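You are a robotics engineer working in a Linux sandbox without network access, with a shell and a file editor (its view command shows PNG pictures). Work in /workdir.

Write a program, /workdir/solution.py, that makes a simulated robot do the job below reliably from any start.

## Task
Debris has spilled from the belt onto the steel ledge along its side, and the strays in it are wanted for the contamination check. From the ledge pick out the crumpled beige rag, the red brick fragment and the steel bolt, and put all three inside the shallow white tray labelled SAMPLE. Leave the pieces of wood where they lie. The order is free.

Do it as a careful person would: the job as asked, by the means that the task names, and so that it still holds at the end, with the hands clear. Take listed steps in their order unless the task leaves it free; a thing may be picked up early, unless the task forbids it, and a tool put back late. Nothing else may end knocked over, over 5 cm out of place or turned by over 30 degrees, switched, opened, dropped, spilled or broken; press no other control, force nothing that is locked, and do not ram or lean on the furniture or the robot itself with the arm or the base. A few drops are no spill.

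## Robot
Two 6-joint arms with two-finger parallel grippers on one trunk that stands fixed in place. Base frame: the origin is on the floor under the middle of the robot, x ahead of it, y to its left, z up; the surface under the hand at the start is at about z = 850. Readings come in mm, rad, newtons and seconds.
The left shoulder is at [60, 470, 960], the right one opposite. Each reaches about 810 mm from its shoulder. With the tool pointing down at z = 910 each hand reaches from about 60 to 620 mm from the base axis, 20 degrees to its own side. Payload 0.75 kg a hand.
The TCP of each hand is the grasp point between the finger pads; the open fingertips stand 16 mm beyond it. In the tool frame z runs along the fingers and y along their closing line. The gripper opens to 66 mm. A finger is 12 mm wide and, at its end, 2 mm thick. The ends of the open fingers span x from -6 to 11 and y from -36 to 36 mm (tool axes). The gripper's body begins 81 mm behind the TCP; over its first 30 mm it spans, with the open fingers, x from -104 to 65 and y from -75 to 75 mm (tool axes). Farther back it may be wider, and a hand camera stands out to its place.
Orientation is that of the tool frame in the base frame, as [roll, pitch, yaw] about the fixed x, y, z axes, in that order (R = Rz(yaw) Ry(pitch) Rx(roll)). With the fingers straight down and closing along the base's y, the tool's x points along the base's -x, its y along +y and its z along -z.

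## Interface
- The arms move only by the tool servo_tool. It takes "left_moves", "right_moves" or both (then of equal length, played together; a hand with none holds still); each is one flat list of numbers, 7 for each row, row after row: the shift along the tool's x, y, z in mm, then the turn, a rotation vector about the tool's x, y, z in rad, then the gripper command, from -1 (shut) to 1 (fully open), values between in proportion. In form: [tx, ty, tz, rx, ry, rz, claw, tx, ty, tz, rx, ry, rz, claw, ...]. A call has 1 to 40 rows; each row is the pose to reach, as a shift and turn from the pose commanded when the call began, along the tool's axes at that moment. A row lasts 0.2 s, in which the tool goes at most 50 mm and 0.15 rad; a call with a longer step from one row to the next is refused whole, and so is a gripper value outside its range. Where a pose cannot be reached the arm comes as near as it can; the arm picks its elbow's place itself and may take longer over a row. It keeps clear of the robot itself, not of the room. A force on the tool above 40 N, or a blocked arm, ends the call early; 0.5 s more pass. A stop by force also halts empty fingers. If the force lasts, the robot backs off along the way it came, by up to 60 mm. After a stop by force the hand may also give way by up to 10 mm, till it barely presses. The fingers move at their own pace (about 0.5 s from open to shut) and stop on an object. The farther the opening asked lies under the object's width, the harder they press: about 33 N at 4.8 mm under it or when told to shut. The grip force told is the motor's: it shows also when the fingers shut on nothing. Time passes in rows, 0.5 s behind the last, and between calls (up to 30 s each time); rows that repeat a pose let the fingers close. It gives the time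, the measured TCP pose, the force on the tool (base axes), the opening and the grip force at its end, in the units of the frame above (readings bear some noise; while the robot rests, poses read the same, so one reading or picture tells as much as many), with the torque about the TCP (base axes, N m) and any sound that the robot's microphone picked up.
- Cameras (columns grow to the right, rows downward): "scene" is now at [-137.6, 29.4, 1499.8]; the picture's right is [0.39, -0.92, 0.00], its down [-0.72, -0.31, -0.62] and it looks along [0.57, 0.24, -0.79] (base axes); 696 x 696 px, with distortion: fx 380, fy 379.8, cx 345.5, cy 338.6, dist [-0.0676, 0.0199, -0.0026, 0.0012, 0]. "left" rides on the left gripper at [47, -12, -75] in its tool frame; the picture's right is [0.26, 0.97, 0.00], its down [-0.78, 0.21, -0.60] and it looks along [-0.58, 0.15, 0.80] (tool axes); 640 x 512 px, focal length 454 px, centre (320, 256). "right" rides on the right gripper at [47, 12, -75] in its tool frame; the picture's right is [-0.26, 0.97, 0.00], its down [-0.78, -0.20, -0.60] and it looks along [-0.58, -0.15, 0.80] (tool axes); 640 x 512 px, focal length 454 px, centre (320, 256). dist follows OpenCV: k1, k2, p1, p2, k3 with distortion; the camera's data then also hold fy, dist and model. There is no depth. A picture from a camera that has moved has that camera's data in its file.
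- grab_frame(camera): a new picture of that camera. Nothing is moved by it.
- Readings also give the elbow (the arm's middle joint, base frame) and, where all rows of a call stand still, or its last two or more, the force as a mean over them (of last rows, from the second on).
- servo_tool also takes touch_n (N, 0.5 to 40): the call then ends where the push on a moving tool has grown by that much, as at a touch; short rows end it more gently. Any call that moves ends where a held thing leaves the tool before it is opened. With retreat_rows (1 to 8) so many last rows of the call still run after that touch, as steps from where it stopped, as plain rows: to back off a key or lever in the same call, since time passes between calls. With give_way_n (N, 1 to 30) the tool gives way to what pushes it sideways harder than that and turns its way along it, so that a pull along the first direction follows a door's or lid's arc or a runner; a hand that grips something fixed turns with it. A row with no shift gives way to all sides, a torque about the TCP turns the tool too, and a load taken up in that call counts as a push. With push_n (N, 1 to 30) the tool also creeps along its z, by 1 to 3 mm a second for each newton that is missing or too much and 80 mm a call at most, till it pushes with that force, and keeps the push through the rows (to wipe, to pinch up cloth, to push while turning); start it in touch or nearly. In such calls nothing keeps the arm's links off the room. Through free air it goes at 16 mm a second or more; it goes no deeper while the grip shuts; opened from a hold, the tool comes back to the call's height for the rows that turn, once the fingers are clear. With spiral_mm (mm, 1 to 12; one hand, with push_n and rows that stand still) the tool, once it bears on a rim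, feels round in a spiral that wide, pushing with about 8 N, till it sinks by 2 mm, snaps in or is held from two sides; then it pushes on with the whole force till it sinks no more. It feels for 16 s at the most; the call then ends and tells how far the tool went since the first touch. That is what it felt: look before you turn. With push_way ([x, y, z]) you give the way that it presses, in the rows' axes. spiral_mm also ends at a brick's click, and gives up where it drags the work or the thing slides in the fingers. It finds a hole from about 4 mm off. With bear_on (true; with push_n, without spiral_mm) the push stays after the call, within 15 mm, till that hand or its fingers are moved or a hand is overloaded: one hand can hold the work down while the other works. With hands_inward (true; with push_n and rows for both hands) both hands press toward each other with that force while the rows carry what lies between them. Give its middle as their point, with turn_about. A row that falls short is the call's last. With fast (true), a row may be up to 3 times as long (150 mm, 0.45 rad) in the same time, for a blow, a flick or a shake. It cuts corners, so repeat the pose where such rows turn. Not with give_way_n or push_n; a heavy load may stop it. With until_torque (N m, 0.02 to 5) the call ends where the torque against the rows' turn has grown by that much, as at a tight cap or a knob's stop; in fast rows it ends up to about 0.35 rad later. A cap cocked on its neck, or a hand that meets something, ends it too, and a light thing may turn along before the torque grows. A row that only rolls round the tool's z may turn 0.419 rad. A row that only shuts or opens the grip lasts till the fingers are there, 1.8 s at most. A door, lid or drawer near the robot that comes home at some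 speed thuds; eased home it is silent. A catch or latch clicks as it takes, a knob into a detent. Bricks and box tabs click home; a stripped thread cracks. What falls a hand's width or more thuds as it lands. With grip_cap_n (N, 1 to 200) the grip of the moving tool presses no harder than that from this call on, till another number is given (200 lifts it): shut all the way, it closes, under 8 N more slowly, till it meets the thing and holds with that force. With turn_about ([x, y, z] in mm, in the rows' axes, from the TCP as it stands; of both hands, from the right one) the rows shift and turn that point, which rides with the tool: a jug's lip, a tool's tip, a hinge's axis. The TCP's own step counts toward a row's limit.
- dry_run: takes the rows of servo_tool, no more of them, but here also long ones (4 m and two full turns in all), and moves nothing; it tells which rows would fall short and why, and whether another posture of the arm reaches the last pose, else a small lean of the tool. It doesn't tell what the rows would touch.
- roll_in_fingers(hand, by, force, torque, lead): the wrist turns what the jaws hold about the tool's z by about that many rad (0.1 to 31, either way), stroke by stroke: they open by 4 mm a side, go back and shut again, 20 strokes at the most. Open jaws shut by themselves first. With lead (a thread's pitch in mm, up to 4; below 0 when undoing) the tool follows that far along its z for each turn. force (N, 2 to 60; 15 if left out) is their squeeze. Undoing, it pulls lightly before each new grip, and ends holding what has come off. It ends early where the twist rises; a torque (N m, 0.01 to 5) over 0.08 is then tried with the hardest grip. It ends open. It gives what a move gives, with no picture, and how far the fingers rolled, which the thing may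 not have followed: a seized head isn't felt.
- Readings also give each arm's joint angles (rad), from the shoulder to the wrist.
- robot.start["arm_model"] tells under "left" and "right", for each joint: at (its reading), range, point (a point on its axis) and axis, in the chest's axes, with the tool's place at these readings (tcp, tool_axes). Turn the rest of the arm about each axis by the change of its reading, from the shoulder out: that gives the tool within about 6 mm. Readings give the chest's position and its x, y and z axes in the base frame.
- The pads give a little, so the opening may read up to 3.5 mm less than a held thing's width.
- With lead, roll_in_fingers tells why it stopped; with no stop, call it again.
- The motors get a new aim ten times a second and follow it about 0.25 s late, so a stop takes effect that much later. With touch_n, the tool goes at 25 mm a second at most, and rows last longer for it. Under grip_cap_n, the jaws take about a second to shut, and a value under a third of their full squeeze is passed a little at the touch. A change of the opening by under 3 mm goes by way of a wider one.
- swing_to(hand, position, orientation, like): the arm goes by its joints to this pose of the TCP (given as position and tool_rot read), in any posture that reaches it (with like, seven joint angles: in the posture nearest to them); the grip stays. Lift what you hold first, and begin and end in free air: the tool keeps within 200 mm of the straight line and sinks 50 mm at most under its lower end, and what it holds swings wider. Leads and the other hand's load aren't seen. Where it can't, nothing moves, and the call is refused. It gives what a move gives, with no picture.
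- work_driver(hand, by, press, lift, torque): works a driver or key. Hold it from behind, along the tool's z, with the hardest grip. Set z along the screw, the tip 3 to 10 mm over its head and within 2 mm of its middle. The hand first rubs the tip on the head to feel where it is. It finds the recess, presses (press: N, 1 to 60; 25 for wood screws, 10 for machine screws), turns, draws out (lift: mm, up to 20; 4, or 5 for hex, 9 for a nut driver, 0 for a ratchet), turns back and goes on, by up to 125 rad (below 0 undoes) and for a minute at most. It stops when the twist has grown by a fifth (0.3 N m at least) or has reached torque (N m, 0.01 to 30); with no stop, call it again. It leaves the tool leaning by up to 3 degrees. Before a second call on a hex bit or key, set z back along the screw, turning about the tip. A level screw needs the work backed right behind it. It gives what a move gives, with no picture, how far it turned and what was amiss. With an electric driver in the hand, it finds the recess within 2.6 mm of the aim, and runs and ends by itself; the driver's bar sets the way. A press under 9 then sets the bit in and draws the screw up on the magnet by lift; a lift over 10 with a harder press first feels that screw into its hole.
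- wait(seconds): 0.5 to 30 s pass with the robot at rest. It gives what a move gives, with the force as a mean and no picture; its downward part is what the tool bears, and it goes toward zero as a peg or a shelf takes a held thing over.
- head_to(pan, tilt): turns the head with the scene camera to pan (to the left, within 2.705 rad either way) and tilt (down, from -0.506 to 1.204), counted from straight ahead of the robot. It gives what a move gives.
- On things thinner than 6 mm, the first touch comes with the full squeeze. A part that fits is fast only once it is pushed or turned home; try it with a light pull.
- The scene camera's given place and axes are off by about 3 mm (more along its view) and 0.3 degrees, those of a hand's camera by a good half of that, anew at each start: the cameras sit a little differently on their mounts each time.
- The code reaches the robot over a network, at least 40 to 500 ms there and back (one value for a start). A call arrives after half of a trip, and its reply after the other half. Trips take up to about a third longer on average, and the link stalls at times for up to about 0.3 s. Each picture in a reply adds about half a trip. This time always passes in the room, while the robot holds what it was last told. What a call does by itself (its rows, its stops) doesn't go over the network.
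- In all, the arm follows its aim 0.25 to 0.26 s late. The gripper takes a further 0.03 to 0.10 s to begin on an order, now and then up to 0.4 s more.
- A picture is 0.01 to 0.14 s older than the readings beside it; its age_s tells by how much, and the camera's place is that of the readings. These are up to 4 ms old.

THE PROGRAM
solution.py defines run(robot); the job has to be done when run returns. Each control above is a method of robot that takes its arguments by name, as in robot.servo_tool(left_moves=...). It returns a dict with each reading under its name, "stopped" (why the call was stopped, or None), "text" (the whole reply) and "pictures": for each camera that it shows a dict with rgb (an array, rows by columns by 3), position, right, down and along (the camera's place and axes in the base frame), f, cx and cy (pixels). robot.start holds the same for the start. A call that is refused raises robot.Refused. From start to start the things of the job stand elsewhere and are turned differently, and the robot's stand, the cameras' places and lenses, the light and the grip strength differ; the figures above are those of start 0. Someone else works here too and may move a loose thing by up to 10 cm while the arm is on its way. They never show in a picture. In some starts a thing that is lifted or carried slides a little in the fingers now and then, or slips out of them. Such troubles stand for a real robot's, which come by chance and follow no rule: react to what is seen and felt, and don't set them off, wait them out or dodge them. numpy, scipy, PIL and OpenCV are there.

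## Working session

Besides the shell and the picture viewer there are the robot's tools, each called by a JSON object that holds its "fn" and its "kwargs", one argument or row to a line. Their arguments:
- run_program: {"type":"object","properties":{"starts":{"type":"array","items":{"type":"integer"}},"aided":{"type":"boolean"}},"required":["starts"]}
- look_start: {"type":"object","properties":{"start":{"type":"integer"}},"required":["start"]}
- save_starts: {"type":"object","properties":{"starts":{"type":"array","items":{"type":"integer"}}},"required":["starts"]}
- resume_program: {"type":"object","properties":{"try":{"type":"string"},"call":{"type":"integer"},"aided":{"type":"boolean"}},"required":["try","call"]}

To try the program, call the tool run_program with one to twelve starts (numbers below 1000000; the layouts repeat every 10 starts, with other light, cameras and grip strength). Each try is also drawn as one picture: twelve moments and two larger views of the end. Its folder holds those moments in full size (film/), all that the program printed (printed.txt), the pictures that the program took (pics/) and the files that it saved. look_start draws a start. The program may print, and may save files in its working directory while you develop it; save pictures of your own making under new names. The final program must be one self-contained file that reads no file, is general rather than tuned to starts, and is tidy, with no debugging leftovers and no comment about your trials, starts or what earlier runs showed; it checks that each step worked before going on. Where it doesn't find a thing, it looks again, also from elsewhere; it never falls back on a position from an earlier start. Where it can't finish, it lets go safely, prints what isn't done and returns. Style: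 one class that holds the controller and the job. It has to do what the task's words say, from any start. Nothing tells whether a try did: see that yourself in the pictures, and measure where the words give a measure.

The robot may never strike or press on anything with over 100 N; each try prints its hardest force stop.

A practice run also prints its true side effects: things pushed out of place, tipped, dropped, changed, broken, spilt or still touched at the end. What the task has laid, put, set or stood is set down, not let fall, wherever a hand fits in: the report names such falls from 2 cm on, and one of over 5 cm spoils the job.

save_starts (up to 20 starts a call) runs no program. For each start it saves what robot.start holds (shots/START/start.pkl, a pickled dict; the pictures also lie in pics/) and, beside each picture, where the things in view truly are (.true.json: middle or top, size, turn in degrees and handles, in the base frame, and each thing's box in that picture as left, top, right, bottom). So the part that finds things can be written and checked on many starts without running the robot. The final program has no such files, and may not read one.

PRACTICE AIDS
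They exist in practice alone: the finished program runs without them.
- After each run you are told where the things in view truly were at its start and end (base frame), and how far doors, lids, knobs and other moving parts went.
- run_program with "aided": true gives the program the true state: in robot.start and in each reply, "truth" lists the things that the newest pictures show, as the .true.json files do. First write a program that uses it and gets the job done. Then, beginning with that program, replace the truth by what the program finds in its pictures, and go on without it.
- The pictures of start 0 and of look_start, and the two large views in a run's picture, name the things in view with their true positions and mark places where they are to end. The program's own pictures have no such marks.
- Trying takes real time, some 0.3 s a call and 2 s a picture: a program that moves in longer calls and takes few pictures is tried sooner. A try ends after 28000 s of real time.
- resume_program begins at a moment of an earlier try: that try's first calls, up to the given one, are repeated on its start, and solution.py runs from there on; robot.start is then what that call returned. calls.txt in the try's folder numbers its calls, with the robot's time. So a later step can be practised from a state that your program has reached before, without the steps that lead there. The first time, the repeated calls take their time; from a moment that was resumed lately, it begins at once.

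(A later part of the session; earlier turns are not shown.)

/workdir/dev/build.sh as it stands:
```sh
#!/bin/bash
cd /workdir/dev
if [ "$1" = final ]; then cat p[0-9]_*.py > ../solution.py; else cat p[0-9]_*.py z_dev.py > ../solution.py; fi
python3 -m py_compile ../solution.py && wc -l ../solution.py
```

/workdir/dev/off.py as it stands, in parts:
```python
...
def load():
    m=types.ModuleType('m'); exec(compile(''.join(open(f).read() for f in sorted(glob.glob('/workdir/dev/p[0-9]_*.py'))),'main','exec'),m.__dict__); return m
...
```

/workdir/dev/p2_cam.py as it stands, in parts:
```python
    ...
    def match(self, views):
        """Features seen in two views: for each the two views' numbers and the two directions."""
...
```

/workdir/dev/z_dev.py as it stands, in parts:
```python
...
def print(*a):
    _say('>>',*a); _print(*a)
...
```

```bash
cd /workdir/dev; cat p5_job.py; cat z_fault.py
```

```text
    # ---------------------------------------------------------------- picking and placing

    def hover(self, hand, plan):
        """Opens the hand at travelling height where its camera has the plan's spot well in the picture."""
        above = at_height(plan.position[:2], CARRY_Z + self.lowest(hand, plan.axes))
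        shift = plan.axes[:2, 2] * (above[2] - plan.position[2]) / plan.axes[2, 2] + 30 * plan.axes[:2, 0]
        lookouts = np.linspace(above + at_height(shift, 0.0), above, 4)
        self.travel(hand, lookouts[self.reaches(hand, lookouts, plan.axes).argmax()], plan.axes)
        if self.arms[hand].claw < 1:
            self.grip(hand, FULL_OPENING)

    def still_there(self, hand, thing):
        """Whether the cells that the thing covered still show it, as far as they are in sight."""
        view = self.read_view(self.look_ahead(thing.outlook) if thing.name == "rag" else self.shoot(hand))
        layer = {"brick": view.red, "bolt": view.dark > 0.12, "rag": view.tinted | view.shaded}[thing.name]
        bare = morph(view.usable, cv2.MORPH_ERODE, 7) & ~morph(layer, cv2.MORPH_DILATE, 7)
        if thing.name == "rag":
            return bare[thing.outline].mean() < 0.25
        return self.raised(view, bare, LEDGE_Z + HEIGHTS[thing.name] / 2)[thing.mask].mean() < 0.25

    def look_again(self, hand, thing):
        """The thing as the hand's camera sees it now, or None; the rag is too large for that and is only checked."""
        if thing.name == "rag":
            return thing if self.still_there(hand, thing) else None
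        return self.find(thing.name, self.read_view(self.shoot(hand)), thing.centre)

    def follow_tray(self):
        """Looks at the tray and tells whether it has been moved; if so, the things in it are looked for too."""
        before, view = self.tray, self.look_ahead()
        self.find_tray(view)
        if abs(self.outside_tray(self.tray_outline(0, before))).max() < 9:
            return False
        self.read_view(view)
        for thing in [thing for thing in self.things.values() if thing.in_tray]:
            self.find(thing.name, view, thing.centre + self.tray[:2] - before[:2])
        return True

    def approach(self, hand, plan, planner):
        """Goes over the thing and looks anew at it and at the tray, till the plan rests on fresh pictures."""
        for _ in range(5):
            self.hover(hand, plan)
            self.follow_tray()
            thing = self.look_again(hand, plan.thing)
            if thing is None:
                raise RuntimeError("it is no longer where it was seen")
            last, plan = plan, planner(hand, thing)
            if plan is None:
                raise RuntimeError("the plan no longer fits what is seen")
            if length(thing.centre - last.thing.centre) < 15 and plan.axes[:, 0] @ last.axes[:, 0] > 0.85:
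                break
        return plan

    def take(self, hand, grasp):
        """Grasps the thing and lifts it."""
        grasp = self.approach(hand, grasp, self.plan_grasp)
        name = grasp.thing.name
        self.grip(hand, grasp.opening)
        self.come_down(hand, grasp.position + UP * (55 if name == "rag" else HEIGHTS[name] + 10), grasp.axes)
        if not self.still_there(hand, grasp.thing):
            raise RuntimeError("it has been moved")
        if self.lower(hand, grasp.position, grasp.axes, 2.0 if name == "rag" else -2.0) > (22 if name == "rag" else 10):
            raise RuntimeError("the fingers landed on something")
        self.grip(hand, 0)
        if name != "rag" and abs(self.opening(hand) - grasp.width) > 4 + 0.2 * grasp.width:
            raise RuntimeError("the fingers shut on something else")
        self.arms[hand].load = self.load_of(grasp)
        self.check_load(hand)
        del self.things[name]
        self.rise(hand)
        self.check_load(hand)

    def check_load(self, hand):
        if self.opening(hand) < EMPTY_OPENING:
            self.arms[hand].load = None
            raise RuntimeError("the fingers are empty")

    def carry(self, hand, in_tray):
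        """Takes the load over a free place, and anew if the tray has been moved meanwhile; returns the release."""
        for _ in range(4):
            release = self.plan_release(hand, self.arms[hand].load, in_tray)
            if release is None:
                raise RuntimeError("there is no place within reach")
            self.travel(hand, release.position, release.axes)
            self.check_load(hand)
            if not self.follow_tray():
                return release
        raise RuntimeError("the tray does not stay in its place")

    def set_down(self, hand, in_tray):
        """Carries the load over its place, lowers it till it rests, lets go and checks that it lies there."""
        name = self.arms[hand].load.thing.name
        release = self.carry(hand, in_tray)
        self.come_down(hand, release.position + UP * 22, release.axes)
        self.check_load(hand)
        if self.lower(hand, release.position, release.axes) > (30 if name == "rag" else 16):
            raise RuntimeError("it cannot be lowered")
        self.let_go(hand)
        if name != "rag":
            self.confirm(hand, name, release)

    def let_go(self, hand):
        arm = self.arms[hand]
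        self.grip(hand, release_opening(arm.load.width))
        arm.load = None
        self.rise(hand)

    def confirm(self, hand, name, release):
        """Looks for the thing where it was set down: from the hand, else from the head."""
        self.hover(hand, release)
        if self.find(name, self.read_view(self.shoot(hand)), release.spot) is None:
            self.park(hand)
            if self.find(name, self.read_view(self.look_ahead()), release.spot) is None:
                raise RuntimeError("it is not seen where it was set down")

    def make_room(self, thing):
        """Slides a thing that is hemmed in into the open, with the finger tips on its top; tells whether it tried."""
        options = [(slide.cost, hand, slide) for hand in SIDES if (slide := self.plan_slide(hand, thing))]
        if not options:
            return False
        _, hand, slide = min(options)
        arm, slide = self.arms[hand], self.approach(hand, slide, self.plan_slide)
        self.grip(hand, 0)
        self.come_down(hand, slide.position + UP * 15, slide.axes)
        if abs(self.lower(hand, slide.position, slide.axes, 3.0)) > 7:
            raise RuntimeError("the finger tips did not land on it")
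        position, axes = self.forward(hand, arm.command)
        end = self.inverse(hand, position + at_height(slide.way, 0.0), axes)
        self.play(hand, self.line(hand, arm.command, end, 4.0), push_n=10, push_way=(-UP @ axes).tolist())
        arm.command = self.joints(hand)
        return True

    def deliver(self, thing, may_slide):
        """Takes a thing to the tray; if no arm reaches both, one sets it down within the other's reach."""
        options, relay_cost = [], 2 * COST_LIMIT if thing.name in self.relayed else RELAY_COST
        for hand in SIDES:
            grasp = self.plan_grasp(hand, thing)
            if grasp is not None:
                release = self.plan_release(hand, self.load_of(grasp), True)
                direct = release is not None and release.cost < relay_cost
                options.append((grasp.cost + (release.cost if direct else relay_cost), hand, grasp, direct))
        tight = all(grasp.cost > TIGHT_COST for _, _, grasp, _ in options)
        if tight and may_slide and thing.name != "rag" and self.make_room(thing):
            return
        if not options:
            raise RuntimeError("no hand can get at it")
        _, hand, grasp, direct = min(options)
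        self.take(hand, grasp)
        self.set_down(hand, direct)
        if not direct:
            self.relayed.add(thing.name)

    def recover(self):
        """Sets down what a hand still holds, opens the fingers and takes both hands out of the way."""
        for hand, arm in self.arms.items():
            for in_tray in (True, False):
                if arm.load is not None and self.opening(hand) >= EMPTY_OPENING:
                    with suppress(RuntimeError, self.robot.Refused):
                        self.set_down(hand, in_tray)
            if arm.load is not None and self.opening(hand) >= EMPTY_OPENING:
                with suppress(RuntimeError, self.robot.Refused):
                    position, axes = self.pose(hand)
                    self.lower(hand, at_height(position[:2], LEDGE_Z + TIP), axes)
            arm.load = None
            for _ in range(3):
                with suppress(RuntimeError, self.robot.Refused):
                    if arm.claw == -1:
                        self.grip(hand, release_opening(self.opening(hand)))
                    self.park(hand)
                    break

    # ---------------------------------------------------------------- the job

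    def get_ready(self):
        """Clears the head's view, calibrates, and finds the tray and the ledge."""
        for hand in SIDES:
            self.park(hand)
        views = self.calibrate(self.look_ahead())
        for y in OUTLOOKS:
            views[0] = self.look_ahead(y)
            if self.find_tray(views[0]):
                self.find_ledge(views)
                return
        raise RuntimeError("the tray is not in sight")

    def survey(self):
        """Looks over the ledge from the head; a thing that was seen in the tray and is now covered stays known."""
        view = self.look_ahead()
        self.find_tray(view)
        self.read_view(view)
        for name in HEIGHTS:
            known = self.things.pop(name, None)
            if known is not None and known.in_tray and self.outside_tray(known.centre) < -TRAY_WALL:
                self.things[name] = known
            self.find(name, view, known.centre if name in self.things else None)

    def search(self, name):
        """Looks for a thing with the head turned to both sides, then with the hands' cameras along the ledge."""
        for y in OUTLOOKS[1:]:
            if self.find(name, self.read_view(self.look_ahead(y))):
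                return
        middle = places(self.ledge)[:, 0].mean()
        for hand, side in SIDES.items():
            for way in (-1, 1):
                for inward in (0, 140, 280, 410)[::-way]:
                    position = np.array([middle, self.arms[hand].point[1, 1] - side * inward, LEDGE_Z + 240])
                    axes = tool_axes(way * side * np.pi / 2)
                    if self.reaches(hand, position, axes):
                        self.travel(hand, position, axes)
                        if self.find(name, self.read_view(self.shoot(hand))):
                            self.park(hand)
                            return
            self.park(hand)
        raise RuntimeError("it is nowhere to be seen")

    def left_to_do(self):
        return [name for name in HEIGHTS if name not in self.things or not self.things[name].in_tray]

    def fetch(self, name, may_slide):
        if name not in self.things:
            self.search(name)
        if not self.things[name].in_tray:
            self.deliver(self.things[name], may_slide)

    def attempt(self, title, step, *arguments):
        """Does a step, reports any trouble, and leaves the hands empty and out of the way."""
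        try:
            step(*arguments)
        except (RuntimeError, self.robot.Refused) as trouble:
            print(f"{title}: {trouble}")
            for hand in SIDES:
                self.mishaps[hand].append(self.pose(hand))
        self.recover()

    def work(self):
        for _ in range(3):
            if self.ledge is None:
                self.attempt("Getting ready", self.get_ready)
        tries = dict.fromkeys(HEIGHTS, 0)
        while self.ledge is not None:
            self.attempt("Looking round", self.survey)
            waiting = [name for name in self.left_to_do() if tries[name] < TRIES]
            if not waiting:
                break
            name = min(waiting, key=lambda each: tries[each] // 4)
            tries[name] += 1
            self.attempt(f"The {name}", self.fetch, name, tries[name] % 3 != 0)
        missing = ", ".join(self.left_to_do())
        print(f"Not in the tray: {missing}" if missing else "The brick, the bolt and the rag are in the tray.")


def run(robot):
    StrayPicker(robot).work()


# ======== fault injection (development only) ========
_done=set()
_carry0=StrayPicker.carry; _find0=StrayPicker.find
def _carry(s,hand,in_tray):
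    name=s.arms[hand].load.thing.name
    if name not in _done:
        _done.add(name)
        if name=='bolt':
            raise RuntimeError('injected trouble with load')
        rel=s.plan_release(hand,s.arms[hand].load,in_tray); p,a=s.pose(hand)
        s.move(hand,at_height(p[:2]+(rel.position[:2]-p[:2])*(0.15 if name=='brick' else 0.55),p[2]),a)
        s.grip(hand,66); s.grip(hand,0); _say('>> injected drop',name)
    return _carry0(s,hand,in_tray)
def _find(s,name,view,near=None):
    if name=='bolt' and view.camera=='scene' and 'bolt' not in _done: return None
    return _find0(s,name,view,near)
StrayPicker.carry=_carry; StrayPicker.find=_find
```

```bash
cd /workdir/dev; ./build.sh; ls ../runs | tail -30; sed -n '225,240p' ../runs/014_start24/calls.txt | cut -c1-150
```

```text
1130 ../solution.py
009_start0
009_start3
009_start4
009_start6
010_start3
010_start4
010_start6
011_start10
011_start11
011_start12
011_start15
011_start17
011_start18
011_start19
012_start100
012_start101
012_start102
012_start103
012_start104
012_start105
012_start106
012_start107
012_start108
012_start109
013_start21
013_start24
013_start26
014_start21
014_start24
014_start26
225 504.0 s servo_tool
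226 509.9 s servo_tool
227 511.4 s servo_tool
228 512.9 s servo_tool
229 517.1 s servo_tool
230 518.4 s servo_tool
231 523.0 s servo_tool
232 525.1 s servo_tool
233 525.9 s swing_to
234 526.1 s grab_frame
235 534.7 s servo_tool
236 537.0 s servo_tool
237 538.4 s servo_tool
238 538.6 s grab_frame
239 540.0 s grab_frame
240 542.3 s servo_tool
```

{"fn": "resume_program", "kwargs": {
  "try": "014_start24",
  "call": 233,
  "aided": true
}}

```text
start 24: the program ran to its end; ended at 729 s after 94 calls; force stops 0; side effects: none; picture: runs/015_start24/film.png
truly, at the start (base frame, mm): brick fragment middle [339.0, -120.0, 859.0], turned 45.0 degrees; sample tray middle [343.0, 163.0, 887.0], turned -87.0 degrees; steel bolt middle [370.0, -43.0, 856.0], turned -16.0 degrees; rag middle [353.0, 448.0, 861.0], its own corners [[345.0, 475.0, 851.0], [293.0, 423.0, 851.0], [259.0, 393.0, 851.0], [485.0, 457.0, 851.0]], 46% lying open; chipboard sample middle [301.0, -220.0, 857.0], turned -90.0 degrees; weathered wood sample middle [430.0, -230.0, 857.0], turned -90.0 degrees; pine sample middle [300.0, 610.0, 857.0], turned -90.0 degrees; pine splinter middle [608.0, 300.0, 853.0], turned -34.0 degrees; pine splinter middle [607.0, 377.0, 853.0], turned -48.0 degrees; pine splinter middle [612.0, 438.0, 852.0], turned -66.0 degrees; plaster lump middle [641.0, -60.0, 869.0], turned -62.0 degrees; weathered offcut middle [639.0, -69.0, 857.0], turned -136.0 degrees; plaster lump middle [651.0, 0.0, 869.0], turned -149.0 degrees; pine splinter middle [658.0, -102.0, 867.0], turned -158.0 degrees
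truly, at the end (base frame, mm): brick fragment middle [321.0, 52.0, 863.0], turned -74.0 degrees; sample tray middle [339.0, 156.0, 887.0], turned -87.0 degrees; steel bolt middle [300.0, 120.0, 860.0], turned -174.0 degrees; rag middle [324.0, 249.0, 870.0], its own corners [[300.0, 259.0, 854.0], [295.0, 259.0, 854.0], [283.0, 173.0, 866.0], [421.0, 211.0, 864.0]], 28% lying open; pine sample middle [300.0, 610.0, 857.0], turned -90.0 degrees; chipboard sample middle [301.0, -220.0, 857.0], turned -90.0 degrees; plastic tray middle [355.0, -740.0, 887.0], turned -90.0 degrees; weathered wood sample middle [430.0, -230.0, 857.0], turned -90.0 degrees; weathered splinter middle [607.0, -421.0, 892.0], turned -127.0 degrees; chipboard chip middle [598.0, -388.0, 868.0], turned -130.0 degrees; pine splinter middle [622.0, -523.0, 867.0], turned -4.0 degrees; pine splinter middle [607.0, 377.0, 853.0], turned -48.0 degrees; pine splinter middle [599.0, 607.0, 852.0], turned -90.0 degrees; pine splinter middle [626.0, -355.0, 868.0], turned -103.0 degrees; pine splinter middle [608.0, 300.0, 853.0], turned -34.0 degrees; pine splinter middle [654.0, 480.0, 852.0], turned -38.0 degrees
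truly, parts that move: emergency stop slides from 0 (shut) to 8 (open) mm: 0 at the start, 0 to 0 on the way, 0 at the end; belt stop button slides from 0 (shut) to 4 (open) mm: -0 at the start, -0 to -0 on the way, -0 at the end
The brick, the bolt and the rag are in the tray.
```

View /workdir/runs/015_start24/film.png

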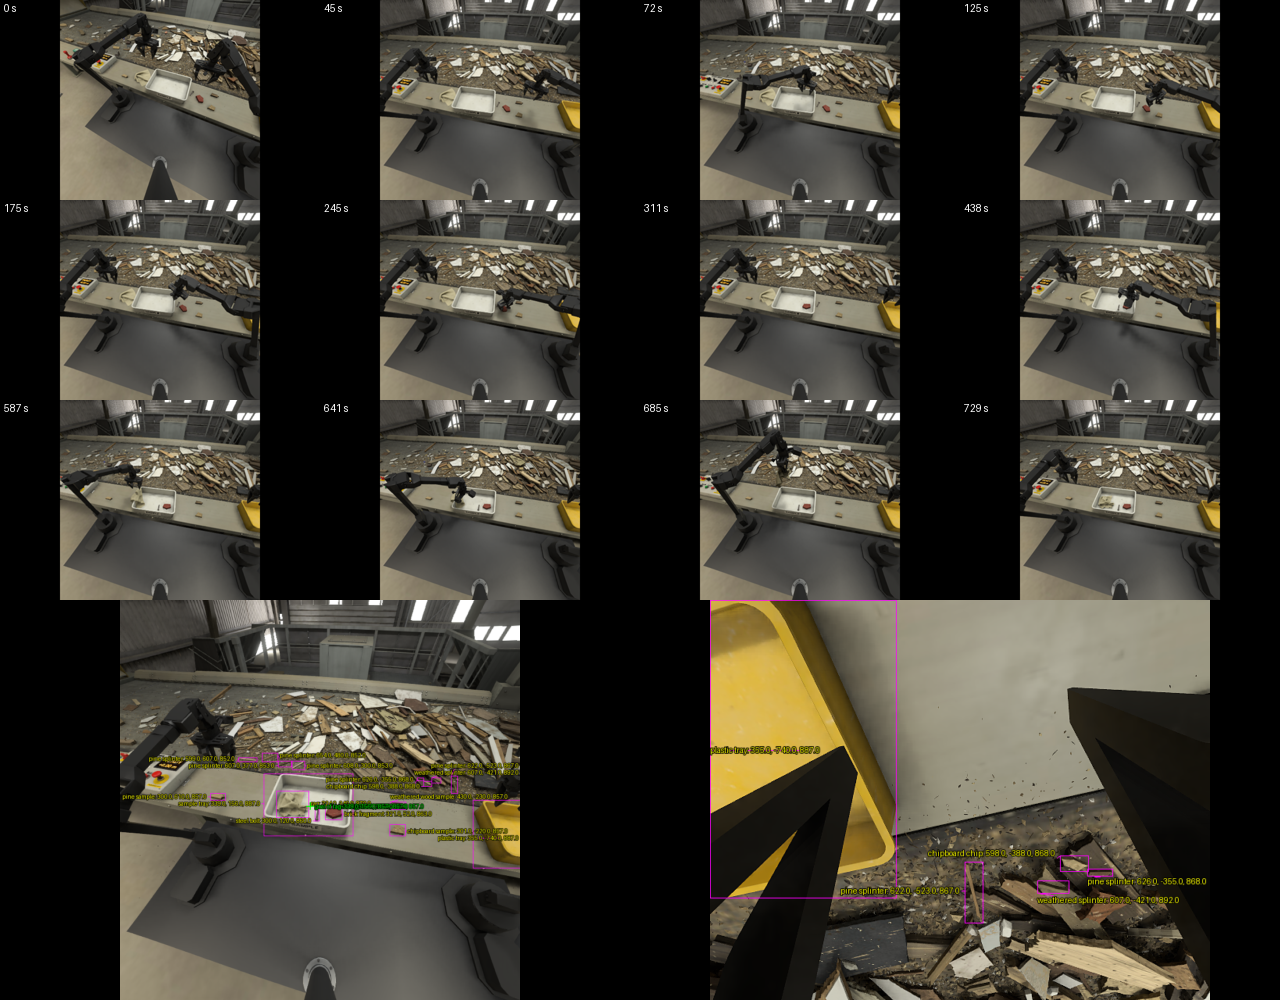

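```bash
cd /workdir; cut -c1-200 runs/015_start24/trace.txt | tail -70
```

```text
[22 576s] move left [ 390.  430. 1090.] miss [-34.5 135.2 -26.9] 1.1deg F [-8. -4. -3.]
[25 583s] move left [ 320.  250. 1090.] miss [-30.4 130.8 -32.2] 0.7deg F [ 4. -1. -0.]
[27 587s] move left [ 430.  220. 1000.] miss [-36.4 129.3 -33.6] 0.7deg F [-14.   4.  -2.]
[29 590s] move left [ 370.   80. 1000.] miss [-39.  132.1 -35.9] 0.9deg F [-10.  12.  -4.]
[31 594s] move left [ 300.   60. 1060.] miss [-37.4 132.7 -46.8] 2.8deg F [ 2. -1. -8.]
[34 602s] move left [ 400.  350. 1000.] miss [-40.7 137.8 -43.2] 2.9deg F [-13.  -2.  -3.]
[36 604s] move left [359. 488. 970.] miss [-45.   19.  -16.4] 1.9deg F [14.  3.  1.]
[39 612s] adjust n 705 scene 51 gap 0.37 R [-0.  -0.1 -0.4  2.2  0.3 -0.8] L [-0.2  0.2  0.3  2.3 -2.7 -4.7] mounts [ 0.3 -1.5 -0.2] [ 1.  -0.4 -0.1] [0.7 0.  0.4]
[40 612s] find_tray True [341.5, 151.5, 1.61] fit 0.00
[40 612s] find_ledge [214 504] [218 508] [221 511]
[41 612s] find_tray True [341.5, 151.5, 1.61] fit 0.00
[41 612s] find brick scene [329.5  45.8] n1986 in True
[41 612s] find bolt scene [305.  114.5] n570 in True score 0.00
[41 612s] find rag scene [341.5 318.5] n17185 in False
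[41 612s] plan_grasp right None
[41 612s] plan_grasp left c5.6 p[304. 276. 871.] lean 14 ytilt -0 roll -0.6 op 66.0 w 5 off [0. 0.]
[41 612s] plan_release left c0.1 p[360. 195. 873.] lean 0 ytilt 0 roll 0.1
[43 629s] move left [304. 281. 970.] miss [-5.1  1.2 -4.2] 1.0deg F [-10.  10.  -4.]
[44 629s] find_tray True [341.5, 151.5, 1.61] fit 0.00
[45 629s] still_there True
[45 629s] plan_grasp left c5.4 p[304. 276. 871.] lean 14 ytilt -0 roll -0.6 op 66.0 w 5 off [0. 0.]
[46 633s] grip left 66 -> 65.8 at [299.6 281.6 966.2]
[47 635s] move left [304. 276. 970.] miss [1.8 0.6 0.7] 0.1deg F [-10.  10.  -4.]
[48 636s] move left [304. 276. 961.] miss [ 2.3 -0.5  2.4] 0.6deg F [ 2. -1.  6.]
[49 638s] move left [304. 276. 946.] miss [ 1.5 -1.   0.4] 0.5deg F [ 2. -1.  6.]
[50 639s] move left [304. 276. 935.] miss [-0.  -1.5  0.4] 0.1deg F [0. 0. 5.]
[51 641s] move left [304. 276. 929.] miss [-0.9  0.   0.3] 0.2deg F [ 1. -2.  7.]
[52 641s] still_there True
[53 644s] move left [304. 276. 923.] miss [ 0.6  0.3 -0.7] 0.2deg F [ 1. -2.  6.] low
[54 645s] move left [304. 276. 917.] miss [ 0.1 -0.3  0.2] 0.4deg F [ 3. -1.  6.] low
[55 647s] move left [304. 276. 911.] miss [-1.1  0.3 -0.8] 0.2deg F [ 2. -1.  7.] low
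[56 648s] move left [304. 276. 905.] miss [-0.6 -0.7 -0. ] 0.3deg F [ 2. -1.  6.] low
[57 650s] move left [304. 276. 899.] miss [-0.2 -1.   0.1] 0.3deg F [ 1. -2.  6.] low
[58 652s] move left [304. 276. 893.] miss [-0.3 -0.9  0.9] 0.4deg F [ 1. -2.  7.] low
[59 654s] move left [304. 276. 887.] miss [-0.7 -0.6  0.1] 0.4deg F [ 2. -2.  6.] low
[60 655s] move left [304. 276. 881.] miss [-0.3 -1.2 -0. ] 0.3deg F [ 1. -2.  6.] low
[61 657s] move left [304. 276. 875.] miss [-0.1 -1.   0.3] 0.3deg F [ 2. -2.  7.] low
[62 658s] move left [304. 276. 872.] miss [-0.4 -0.9 -0.1] 0.3deg F [ 2. -2.  7.] low
[63 660s] move left [304. 276. 869.] miss [-0.7 -0.4  0.5] 0.3deg F [ 2. -2.  7.] low
[64 661s] move left [304. 276. 866.] miss [-0.  -0.7  2.8] 0.2deg F [ 3. -4. 14.] low
[65 663s] move left [304. 276. 863.] miss [ 0.7 -0.6  5.7] 0.3deg F [ 3. -5. 24.] low
[66 664s] lower left left -2.0 at [304.8 275.6 869. ]
[67 670s] grip left 0 -> 3.7 at [305.2 275.8 869.1]
[69 677s] move left [ 305.  276. 1204.] miss [-7.5  5.4 -9.9] 1.8deg F [-10.  12. -16.]
[69 677s] plan_release left c0.4 p[344. 211. 873.] lean 6 ytilt 3 roll -0.6
[70 681s] move left [ 298.  281. 1205.] miss [  1.5  -0.8 -15.1] 0.5deg F [ 9. -7. 12.]
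[71 684s] move left [ 344.  211. 1205.] miss [  2.   -3.4 -18.3] 0.7deg F [-14.  12. -15.]
[72 684s] find_tray True [341.5, 151.5, 1.61] fit 0.00
[73 687s] move left [ 344.  211. 1205.] miss [  4.4  -2.5 -22.9] 1.0deg F [-9.  6. -9.]
[75 694s] move left [344. 211. 950.] miss [ -1.7   2.1 -16.8] 0.7deg F [ 3. -1.  7.]
[76 696s] move left [344. 211. 930.] miss [  1.2  -0.8 -24.8] 1.7deg F [-0. -1.  5.]
[77 698s] move left [344. 211. 898.] miss [ 2.  -2.4 -6. ] 0.9deg F [ 2. -3.  7.]
[78 699s] move left [344. 211. 895.] miss [ 3.9 -3.8 -2.6] 1.3deg F [-9.  7. -0.]
[79 701s] move left [344. 211. 893.] miss [ 5.2 -4.5 -0.4] 1.6deg F [-4.  3.  2.]
[80 702s] move left [344. 211. 891.] miss [ 2.1 -2.1 -3.6] 1.5deg F [ 3. -5.  4.]
[81 704s] move left [344. 211. 881.] miss [ 2.9 -2.9 -8.8] 0.6deg F [-4.  3.  4.] low
[82 706s] move left [344. 211. 878.] miss [ 4.3 -3.4 -5.5] 1.1deg F [-1. -1. -3.] low
[83 708s] move left [344. 211. 875.] miss [ 4.3 -1.9 -5. ] 1.3deg F [12. -8.  4.] low
[84 710s] move left [344. 211. 872.] miss [ 5.1 -3.9 -1.5] 1.8deg F [-2.  3.  1.] low
[85 712s] move left [344. 211. 869.] miss [ 5.  -4.5  1.1] 2.5deg F [ 11. -11.   8.] low
[86 714s] move left [344. 211. 866.] miss [ 6.7 -6.2  3.9] 2.5deg F [-13.  11.  17.] low
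[87 716s] lower left left -2.7 at [350.6 204.7 870.3]
[88 717s] grip left 66 -> 65.3 at [352.6 203.5 873.2]
[89 720s] move left [353. 203. 973.] miss [  1.4  -2.4 -10.2] 0.6deg F [ -1.   0. -10.]
[90 721s] move left [354. 201. 973.] miss [ 0.9 -1.  -5.9] 0.8deg F [ 1.  0. -9.]
[94 729s] find_tray True [341.5, 151.5, 1.61] fit 0.00
[94 729s] find brick scene [329.6  45.7] n1990 in True
[94 729s] find bolt scene [305.  114.5] n570 in True score 0.00
[94 729s] find rag scene [340.2 244.6] n12836 in True
>> The brick, the bolt and the rag are in the tray.
```

```bash
cd /workdir/dev; cat > /tmp/a.py <<'E'
import pickle,numpy as np
np.set_printoptions(suppress=True,linewidth=200,precision=3)
st,log=pickle.load(open('/workdir/runs/015_start24/log.pkl','rb'))
print(st['arm_model']['left']['range'])
for i in range(66,80):
    n,kw,r=log[i]
    if n=='servo_tool':
        print(i+1,n,len(kw['left_moves'])//7,np.array(kw['left_moves'][-7:]),r['left_position'],r['left_joint angles'],r['stopped'])
        print('    ',r['text'][:400].replace('\n',' | '))
E
python3 /tmp/a.py
```

```text
[[-3.05433, 3.05433], [-1.81514, 1.22173], [0.0, 0.0], [0.03491, 3.10669], [-3.05433, 3.05433], [-1.8326, 2.19911], [-3.05433, 3.05433]]
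67 servo_tool 2 [ 0.  0.  0.  0.  0.  0. -1.] [305.8, 285.0, 874.2] [0.784, 0.155, 0.0, 2.066, -0.237, 1.134, -0.606] None
     time: 670.1 | left_position: [305.8, 285.0, 874.2] | left_tool_rot: [3.113, -0.293, 1.634] | left_contact_force: [-0.7, 0.7, 10.7] | left_mean force: [-0.36, -0.24, 11.72] | left_torque: [-0.1, -0.14, 0.0] | left_opening: 3.7 | left_gripper_force: 9.7 | left_joint angles: [0.784, 0.155, 0.0, 2.066, -0.237, 1.134, -0.606] | left_elbow: [136.1, 393.2, 1247.5] | right_position: [290.6, -470.2, 1106.3] | right_tool_rot: [3
68 servo_tool 20 [  84.726   -0.94  -263.817   -0.008   -0.029   -0.016   -1.   ] [297.2, 288.8, 1138.6] [0.785, -0.051, 0.0, 1.396, -0.218, 1.997, -0.784] None
     time: 674.8 | left_position: [297.2, 288.8, 1138.6] | left_tool_rot: [3.124, -0.286, 1.648] | left_contact_force: [-5.3, 5.0, -10.7] | left_torque: [-0.28, -0.14, -0.07] | left_opening: 3.6 | left_gripper_force: 9.2 | left_joint angles: [0.785, -0.051, 0.0, 1.396, -0.218, 1.997, -0.784] | left_elbow: [91.4, 440.3, 1261.3] | right_position: [290.5, -470.2, 1106.3] | right_tool_rot: [3.141, -0.016, -3.138] | right_contac
69 servo_tool 11 [ 20.511   0.792 -70.4    -0.003  -0.007  -0.03   -1.   ] [293.6, 291.5, 1199.2] [0.784, -0.007, 0.0, 1.124, -0.241, 2.194, -0.824] None
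     time: 676.6 | left_position: [293.6, 291.5, 1199.2] | left_tool_rot: [3.107, -0.263, 1.663] | left_contact_force: [-10.2, 11.6, -16.1] | left_torque: [-0.27, -0.2, -0.1] | left_opening: 3.6 | left_gripper_force: 9.2 | left_joint angles: [0.784, -0.007, 0.0, 1.124, -0.241, 2.194, -0.824] | left_elbow: [99.4, 430.8, 1260.8] | left hand out of reach, approached as far as the arm can: row 6 (row 6: joint 5 at its end (
70 servo_tool 4 [ 1.643 -2.273  4.215 -0.002 -0.001  0.014 -1.   ] [295.2, 290.7, 1194.2] [0.784, -0.007, 0.0, 1.143, -0.241, 2.18, -0.827] None
     time: 681.1 | left_position: [295.2, 290.7, 1194.2] | left_tool_rot: [3.11, -0.27, 1.656] | left_contact_force: [8.7, -7.4, 12.1] | left_torque: [0.21, 0.27, 0.08] | left_opening: 3.6 | left_gripper_force: 9.7 | left_joint angles: [0.784, -0.007, 0.0, 1.143, -0.241, 2.18, -0.827] | left_elbow: [99.4, 430.8, 1260.8] | right_position: [290.5, -470.2, 1106.3] | right_tool_rot: [3.141, -0.016, -3.138] | right_contact_force
71 servo_tool 14 [-78.085  45.671 -11.37   -0.009  -0.298  -0.199  -1.   ] [342.7, 218.9, 1188.4] [0.744, 0.134, 0.0, 0.956, -0.035, 1.988, -0.583] None
     time: 684.5 | left_position: [342.7, 218.9, 1188.4] | left_tool_rot: [3.08, 0.037, 1.831] | left_contact_force: [-13.9, 11.8, -15.0] | left_torque: [0.3, 0.21, 0.01] | left_opening: 3.6 | left_gripper_force: 9.3 | left_joint angles: [0.744, 0.134, 0.0, 0.956, -0.035, 1.988, -0.583] | left_elbow: [132.8, 407.5, 1248.6] | right_position: [290.5, -470.2, 1106.4] | right_tool_rot: [3.141, -0.016, -3.138] | right_contact_fo
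73 servo_tool 4 [ 2.484  0.986  5.459  0.009  0.038 -0.011 -1.   ] [345.1, 219.7, 1184.0] [0.742, 0.148, 0.0, 0.953, -0.045, 1.998, -0.579] None
     time: 687.3 | left_position: [345.1, 219.7, 1184.0] | left_tool_rot: [3.084, 0.014, 1.84] | left_contact_force: [-8.8, 6.5, -9.4] | left_torque: [-0.26, -0.12, -0.1] | left_opening: 3.6 | left_gripper_force: 9.9 | left_joint angles: [0.742, 0.148, 0.0, 0.953, -0.045, 1.998, -0.579] | left_elbow: [135.6, 401.2, 1245.1] | right_position: [290.5, -470.2, 1106.4] | right_tool_rot: [3.141, -0.016, -3.138] | right_contact_fo
74 servo_tool 20 [  6.121 -15.342 196.469   0.003  -0.007   0.033  -1.   ] [342.4, 221.7, 986.9] [0.742, 0.058, 0.0, 1.747, -0.04, 1.3, -0.572] None
     time: 692.0 | left_position: [342.4, 221.7, 986.9] | left_tool_rot: [3.09, 0.01, 1.817] | left_contact_force: [4.9, -5.4, 5.7] | left_torque: [0.2, 0.26, 0.04] | left_opening: 3.6 | left_gripper_force: 9.4 | left_joint angles: [0.742, 0.058, 0.0, 1.747, -0.04, 1.3, -0.572] | left_elbow: [116.2, 418.3, 1255.1] | right_position: [290.5, -470.2, 1106.4] | right_tool_rot: [3.141, -0.016, -3.138] | right_contact_force: [0.7
75 servo_tool 8 [ 2.068 -4.076 54.83  -0.    -0.001  0.007 -1.   ] [340.5, 222.9, 935.1] [0.742, 0.096, 0.0, 1.88, -0.042, 1.117, -0.571] None
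     time: 694.2 | left_position: [340.5, 222.9, 935.1] | left_tool_rot: [3.084, 0.021, 1.812] | left_contact_force: [2.7, -1.0, 6.9] | left_torque: [0.17, 0.33, 0.01] | left_opening: 3.6 | left_gripper_force: 9.3 | left_joint angles: [0.742, 0.096, 0.0, 1.88, -0.042, 1.117, -0.571] | left_elbow: [123.1, 411.9, 1251.6] | right_position: [290.5, -470.2, 1106.4] | right_tool_rot: [3.141, -0.016, -3.138] | right_contact_force:
76 servo_tool 6 [-3.136  0.484 28.11   0.01   0.013  0.026 -1.   ] [343.4, 219.7, 907.2] [0.744, 0.159, 0.0, 1.899, -0.045, 1.051, -0.586] None
     time: 696.1 | left_position: [343.4, 219.7, 907.2] | left_tool_rot: [3.089, 0.007, 1.789] | left_contact_force: [-0.2, -1.2, 4.9] | left_torque: [0.25, 0.23, 0.01] | left_opening: 3.6 | left_gripper_force: 9.4 | left_joint angles: [0.744, 0.159, 0.0, 1.899, -0.045, 1.051, -0.586] | left_elbow: [136.3, 398.0, 1247.5] | right_position: [290.4, -470.2, 1106.4] | right_tool_rot: [3.141, -0.016, -3.138] | right_contact_forc
77 servo_tool 5 [-2.097  0.315 14.627 -0.025 -0.04  -0.019 -1.   ] [344.0, 217.7, 893.6] [0.744, 0.162, 0.0, 1.948, -0.042, 0.956, -0.578] None
     time: 697.8 | left_position: [344.0, 217.7, 893.6] | left_tool_rot: [3.07, 0.044, 1.796] | left_contact_force: [2.1, -3.2, 6.8] | left_torque: [0.32, 0.16, -0.02] | left_opening: 3.6 | left_gripper_force: 9.5 | left_joint angles: [0.744, 0.162, 0.0, 1.948, -0.042, 0.956, -0.578] | left_elbow: [140.6, 397.5, 1245.8] | right_position: [290.4, -470.2, 1106.4] | right_tool_rot: [3.141, -0.016, -3.138] | right_contact_force
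78 servo_tool 4 [-5.087  3.623 -5.103 -0.011 -0.016 -0.003 -1.   ] [345.8, 216.2, 893.9] [0.744, 0.164, 0.0, 1.943, -0.042, 0.951, -0.576] None
     time: 699.3 | left_position: [345.8, 216.2, 893.9] | left_tool_rot: [3.067, 0.051, 1.798] | left_contact_force: [-9.3, 7.1, -0.1] | left_torque: [0.14, -0.06, -0.07] | left_opening: 3.6 | left_gripper_force: 9.5 | left_joint angles: [0.744, 0.164, 0.0, 1.943, -0.042, 0.951, -0.576] | left_elbow: [138.8, 397.8, 1244.9] | right_position: [290.4, -470.2, 1106.4] | right_tool_rot: [3.141, -0.016, -3.138] | right_contact_fo
79 servo_tool 4 [-1.191  0.792 -0.752 -0.004 -0.007 -0.002 -1.   ] [347.1, 215.5, 894.1] [0.744, 0.164, 0.0, 1.943, -0.044, 0.946, -0.567] None
     time: 700.8 | left_position: [347.1, 215.5, 894.1] | left_tool_rot: [3.063, 0.054, 1.804] | left_contact_force: [-4.5, 3.3, 1.7] | left_torque: [0.36, 0.18, -0.02] | left_opening: 3.6 | left_gripper_force: 10.0 | left_joint angles: [0.744, 0.164, 0.0, 1.943, -0.044, 0.946, -0.567] | left_elbow: [138.8, 397.8, 1244.9] | right_position: [290.4, -470.2, 1106.4] | right_tool_rot: [3.141, -0.016, -3.138] | right_contact_for
80 servo_tool 4 [ 6.862 -5.032  6.457  0.012  0.016  0.016 -1.   ] [344.0, 217.8, 888.9] [0.744, 0.164, 0.0, 1.962, -0.042, 0.93, -0.579] None
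     time: 702.3 | left_position: [344.0, 217.8, 888.9] | left_tool_rot: [3.065, 0.052, 1.792] | left_contact_force: [3.0, -4.9, 4.5] | left_torque: [0.14, 0.22, 0.06] | left_opening: 3.6 | left_gripper_force: 8.9 | left_joint angles: [0.744, 0.164, 0.0, 1.962, -0.042, 0.93, -0.579] | left_elbow: [138.8, 397.8, 1244.9] | right_position: [290.4, -470.2, 1106.4] | right_tool_rot: [3.141, -0.016, -3.138] | right_contact_force:
```

```bash
cd /workdir/dev; cat > /tmp/a.py <<'E'
import pickle,numpy as np,glob,re,collections
for f in sorted(glob.glob('/workdir/runs/01[1-5]_*/log.pkl')):
    st,log=pickle.load(open(f,'rb'))
    mx=0
    for i,(n,kw,r) in enumerate(log):
        if isinstance(r,str): print(f[14:-8],i+1,'REFUSED',r[:200]); continue
        if n=='grab_frame': continue
        for h in ('left','right'): mx=max(mx,r[h+'_joint angles'][5])
        for l in r['text'].split('\n'):
            if not re.match(r'^(time|left_|right_|chest|head pan|truth|\s*$)',l): print(f[14:-8],i+1,n,l[:230])
    print(f[14:-8],'max wrist',mx)
E
OMP_NUM_THREADS=1 python3 /tmp/a.py | cut -c1-260 | head -80
```

```text
011_start10 1 servo_tool right joints allow a turn about the tool's z of: [2.967, -2.967]
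011_start10 3 servo_tool left joints allow a turn about the tool's z of: [2.967, -2.967]
011_start10 4 servo_tool left joints allow a turn about the tool's z of: [2.967, -2.967]
011_start10 8 servo_tool right joints allow a turn about the tool's z of: [3.316, -2.618]
011_start10 10 servo_tool right joints allow a turn about the tool's z of: [2.094, -4.014]
011_start10 11 servo_tool right joints allow a turn about the tool's z of: [1.92, -4.014]
011_start10 13 servo_tool right joints allow a turn about the tool's z of: [2.443, -3.491]
011_start10 15 servo_tool right joints allow a turn about the tool's z of: [2.443, -3.665]
011_start10 17 servo_tool right joints allow a turn about the tool's z of: [1.571, -4.363]
011_start10 19 servo_tool right joints allow a turn about the tool's z of: [1.92, -4.014]
011_start10 20 servo_tool right joints allow a turn about the tool's z of: [2.094, -3.84]
011_start10 22 servo_tool right joints allow a turn about the tool's z of: [2.967, -2.967]
011_start10 23 servo_tool right joints allow a turn about the tool's z of: [2.967, -2.967]
011_start10 25 servo_tool left joints allow a turn about the tool's z of: [2.618, -3.316]
011_start10 27 servo_tool left joints allow a turn about the tool's z of: [4.014, -2.094]
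011_start10 28 servo_tool left joints allow a turn about the tool's z of: [4.014, -1.92]
011_start10 30 servo_tool left joints allow a turn about the tool's z of: [3.491, -2.443]
011_start10 32 servo_tool left joints allow a turn about the tool's z of: [3.665, -2.443]
011_start10 34 servo_tool left joints allow a turn about the tool's z of: [4.363, -1.571]
011_start10 36 servo_tool left joints allow a turn about the tool's z of: [4.014, -1.92]
011_start10 37 servo_tool left joints allow a turn about the tool's z of: [3.84, -2.094]
011_start10 39 servo_tool left joints allow a turn about the tool's z of: [2.967, -2.967]
011_start10 40 servo_tool left joints allow a turn about the tool's z of: [2.967, -2.967]
011_start10 46 servo_tool left joints allow a turn about the tool's z of: [2.967, -2.967]
011_start10 47 servo_tool left joints allow a turn about the tool's z of: [3.491, -2.443]
011_start10 48 servo_tool left joints allow a turn about the tool's z of: [4.189, -1.745]
011_start10 49 servo_tool left joints allow a turn about the tool's z of: [4.363, -1.571]
011_start10 51 servo_tool left joints allow a turn about the tool's z of: [4.363, -1.571]
011_start10 52 servo_tool left joints allow a turn about the tool's z of: [4.363, -1.745]
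011_start10 53 servo_tool left joints allow a turn about the tool's z of: [4.363, -1.745]
011_start10 54 servo_tool left joints allow a turn about the tool's z of: [4.363, -1.745]
011_start10 55 servo_tool left joints allow a turn about the tool's z of: [4.363, -1.745]
011_start10 56 servo_tool left joints allow a turn about the tool's z of: [4.363, -1.745]
011_start10 57 servo_tool left joints allow a turn about the tool's z of: [4.363, -1.745]
011_start10 59 servo_tool left joints allow a turn about the tool's z of: [4.363, -1.745]
011_start10 60 servo_tool left joints allow a turn about the tool's z of: [4.363, -1.745]
011_start10 61 servo_tool left joints allow a turn about the tool's z of: [4.363, -1.745]
011_start10 62 servo_tool left joints allow a turn about the tool's z of: [4.363, -1.571]
011_start10 63 servo_tool left joints allow a turn about the tool's z of: [4.363, -1.571]
011_start10 64 servo_tool left joints allow a turn about the tool's z of: [4.363, -1.571]
011_start10 65 servo_tool left joints allow a turn about the tool's z of: [4.363, -1.571]
011_start10 66 servo_tool left joints allow a turn about the tool's z of: [4.363, -1.571]
011_start10 67 servo_tool left joints allow a turn about the tool's z of: [4.363, -1.571]
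011_start10 68 servo_tool left joints allow a turn about the tool's z of: [4.363, -1.745]
011_start10 69 servo_tool left joints allow a turn about the tool's z of: [3.84, -2.094]
011_start10 70 servo_tool left joints allow a turn about the tool's z of: [3.84, -2.094]
011_start10 72 servo_tool left joints allow a turn about the tool's z of: [3.84, -2.094]
011_start10 73 servo_tool left joints allow a turn about the tool's z of: [3.84, -2.094]
011_start10 74 servo_tool left joints allow a turn about the tool's z of: [3.84, -2.094]
011_start10 75 servo_tool left joints allow a turn about the tool's z of: [3.84, -2.094]
011_start10 76 servo_tool left joints allow a turn about the tool's z of: [3.84, -2.094]
011_start10 77 servo_tool left joints allow a turn about the tool's z of: [3.84, -2.094]
011_start10 78 servo_tool left joints allow a turn about the tool's z of: [3.84, -2.094]
011_start10 79 servo_tool left joints allow a turn about the tool's z of: [3.84, -2.094]
011_start10 80 servo_tool left joints allow a turn about the tool's z of: [3.84, -2.094]
011_start10 81 servo_tool left joints allow a turn about the tool's z of: [3.84, -2.094]
011_start10 82 servo_tool left joints allow a turn about the tool's z of: [3.84, -2.094]
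011_start10 83 servo_tool left joints allow a turn about the tool's z of: [3.84, -2.094]
011_start10 84 servo_tool left joints allow a turn about the tool's z of: [3.84, -2.094]
011_start10 85 servo_tool left joints allow a turn about the tool's z of: [3.84, -2.094]
011_start10 86 servo_tool left joints allow a turn about the tool's z of: [3.84, -2.094]
011_start10 87 servo_tool left joints allow a turn about the tool's z of: [3.84, -2.094]
011_start10 88 servo_tool left joints allow a turn about the tool's z of: [3.84, -2.094]
011_start10 89 servo_tool left joints allow a turn about the tool's z of: [3.84, -2.094]
011_start10 91 servo_tool left joints allow a turn about the tool's z of: [3.316, -2.618]
011_start10 92 servo_tool left joints allow a turn about the tool's z of: [2.967, -2.967]
011_start10 96 servo_tool right joints allow a turn about the tool's z of: [2.967, -2.967]
011_start10 97 servo_tool right joints allow a turn about the tool's z of: [2.443, -3.665]
011_start10 98 servo_tool right joints allow a turn about the tool's z of: [1.745, -4.189]
011_start10 99 servo_tool right joints allow a turn about the tool's z of: [1.571, -4.363]
011_start10 101 servo_tool right joints allow a turn about the tool's z of: [1.571, -4.363]
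011_start10 102 servo_tool right joints allow a turn about the tool's z of: [1.745, -4.189]
011_start10 103 servo_tool right joints allow a turn about the tool's z of: [1.745, -4.189]
011_start10 104 servo_tool right joints allow a turn about the tool's z of: [1.745, -4.189]
011_start10 105 servo_tool right joints allow a turn about the tool's z of: [1.745, -4.189]
011_start10 106 servo_tool right joints allow a turn about the tool's z of: [1.745, -4.189]
011_start10 107 servo_tool right joints allow a turn about the tool's z of: [1.745, -4.189]
011_start10 109 servo_tool right joints allow a turn about the tool's z of: [1.745, -4.189]
011_start10 110 servo_tool right joints allow a turn about the tool's z of: [1.745, -4.189]
011_start10 111 servo_tool right joints allow a turn about the tool's z of: [1.745, -4.189]Traceback (most recent call last):
  File "/tmp/a.py", line 10, in <module>
    if not re.match(r'^(time|left_|right_|chest|head pan|truth|\s*$)',l): print(f[14:-8],i+1,n,l[:230])
                                                                          ~~~~~^^^^^^^^^^^^^^^^^^^^^^^^
BrokenPipeError: [Errno 32] Broken pipe
```

```bash
cd /workdir/dev; OMP_NUM_THREADS=1 python3 /tmp/a.py | grep -v "joints allow a turn" | cut -c1-260 | head -70
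```

```text
011_start10 max wrist 1.944
011_start11 max wrist 1.967
011_start12 max wrist 1.913
011_start15 max wrist 1.894
011_start17 max wrist 1.848
011_start18 max wrist 1.96
011_start19 max wrist 1.936
012_start100 max wrist 1.963
012_start101 max wrist 2.025
012_start102 max wrist 2.014
012_start103 61 servo_tool right hand out of reach, approached as far as the arm can: row 1 (row 1: the arm can't take that pose from this posture; short by 0.0 mm and 0.052 rad)
012_start103 max wrist 2.033
012_start104 max wrist 1.929
012_start105 max wrist 1.895
012_start106 max wrist 1.911
012_start107 max wrist 1.946
012_start108 max wrist 1.974
012_start109 max wrist 1.936
013_start21 68 servo_tool heard: thud
013_start21 174 servo_tool stops so far: 1, the hardest at 40 N
013_start21 174 servo_tool stopped in row 5 (right hand): the force on the tool passed its limit at 40 N (the readings are from after the stop); the commanded pose is now the measured one
013_start21 175 servo_tool stops so far: 1, the hardest at 40 N
013_start21 176 servo_tool stops so far: 1, the hardest at 40 N
013_start21 178 servo_tool stops so far: 1, the hardest at 40 N
013_start21 179 servo_tool stops so far: 1, the hardest at 40 N
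013_start21 180 servo_tool stops so far: 1, the hardest at 40 N
013_start21 181 servo_tool stops so far: 1, the hardest at 40 N
013_start21 182 servo_tool stops so far: 1, the hardest at 40 N
013_start21 183 servo_tool stops so far: 1, the hardest at 40 N
013_start21 184 servo_tool stops so far: 1, the hardest at 40 N
013_start21 185 servo_tool stops so far: 1, the hardest at 40 N
013_start21 186 servo_tool stops so far: 1, the hardest at 40 N
013_start21 187 servo_tool stops so far: 1, the hardest at 40 N
013_start21 188 servo_tool stops so far: 1, the hardest at 40 N
013_start21 189 servo_tool stops so far: 1, the hardest at 40 N
013_start21 190 servo_tool stops so far: 1, the hardest at 40 N
013_start21 191 servo_tool stops so far: 1, the hardest at 40 N
013_start21 192 servo_tool stops so far: 1, the hardest at 40 N
013_start21 193 servo_tool stops so far: 1, the hardest at 40 N
013_start21 194 servo_tool stops so far: 1, the hardest at 40 N
013_start21 195 servo_tool stops so far: 1, the hardest at 40 N
013_start21 196 servo_tool stops so far: 1, the hardest at 40 N
013_start21 197 servo_tool stops so far: 1, the hardest at 40 N
013_start21 199 servo_tool stops so far: 1, the hardest at 40 N
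013_start21 200 servo_tool stops so far: 1, the hardest at 40 N
013_start21 201 swing_to stops so far: 1, the hardest at 40 N
013_start21 203 servo_tool stops so far: 1, the hardest at 40 N
013_start21 204 servo_tool stops so far: 1, the hardest at 40 N
013_start21 207 servo_tool stops so far: 1, the hardest at 40 N
013_start21 208 servo_tool stops so far: 1, the hardest at 40 N
013_start21 209 servo_tool stops so far: 1, the hardest at 40 N
013_start21 210 servo_tool stops so far: 1, the hardest at 40 N
013_start21 211 servo_tool stops so far: 1, the hardest at 40 N
013_start21 212 servo_tool stops so far: 1, the hardest at 40 N
013_start21 213 servo_tool stops so far: 1, the hardest at 40 N
013_start21 215 servo_tool stops so far: 1, the hardest at 40 N
013_start21 216 servo_tool stops so far: 1, the hardest at 40 N
013_start21 217 servo_tool stops so far: 1, the hardest at 40 N
013_start21 218 servo_tool stops so far: 1, the hardest at 40 N
013_start21 219 servo_tool stops so far: 1, the hardest at 40 N
013_start21 220 servo_tool stops so far: 1, the hardest at 40 N
013_start21 221 servo_tool stops so far: 1, the hardest at 40 N
013_start21 222 servo_tool stops so far: 1, the hardest at 40 N
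013_start21 223 servo_tool stops so far: 1, the hardest at 40 N
013_start21 224 servo_tool stops so far: 1, the hardest at 40 N
013_start21 225 servo_tool stops so far: 1, the hardest at 40 N
013_start21 226 servo_tool stops so far: 1, the hardest at 40 N
013_start21 228 servo_tool stops so far: 1, the hardest at 40 N
013_start21 229 servo_tool stops so far: 1, the hardest at 40 N
013_start21 230 servo_tool stops so far: 1, the hardest at 40 NTraceback (most recent call last):
  File "/tmp/a.py", line 10, in <module>
    if not re.match(r'^(time|left_|right_|chest|head pan|truth|\s*$)',l): print(f[14:-8],i+1,n,l[:230])
                                                                          ~~~~~^^^^^^^^^^^^^^^^^^^^^^^^
BrokenPipeError: [Errno 32] Broken pipe
```

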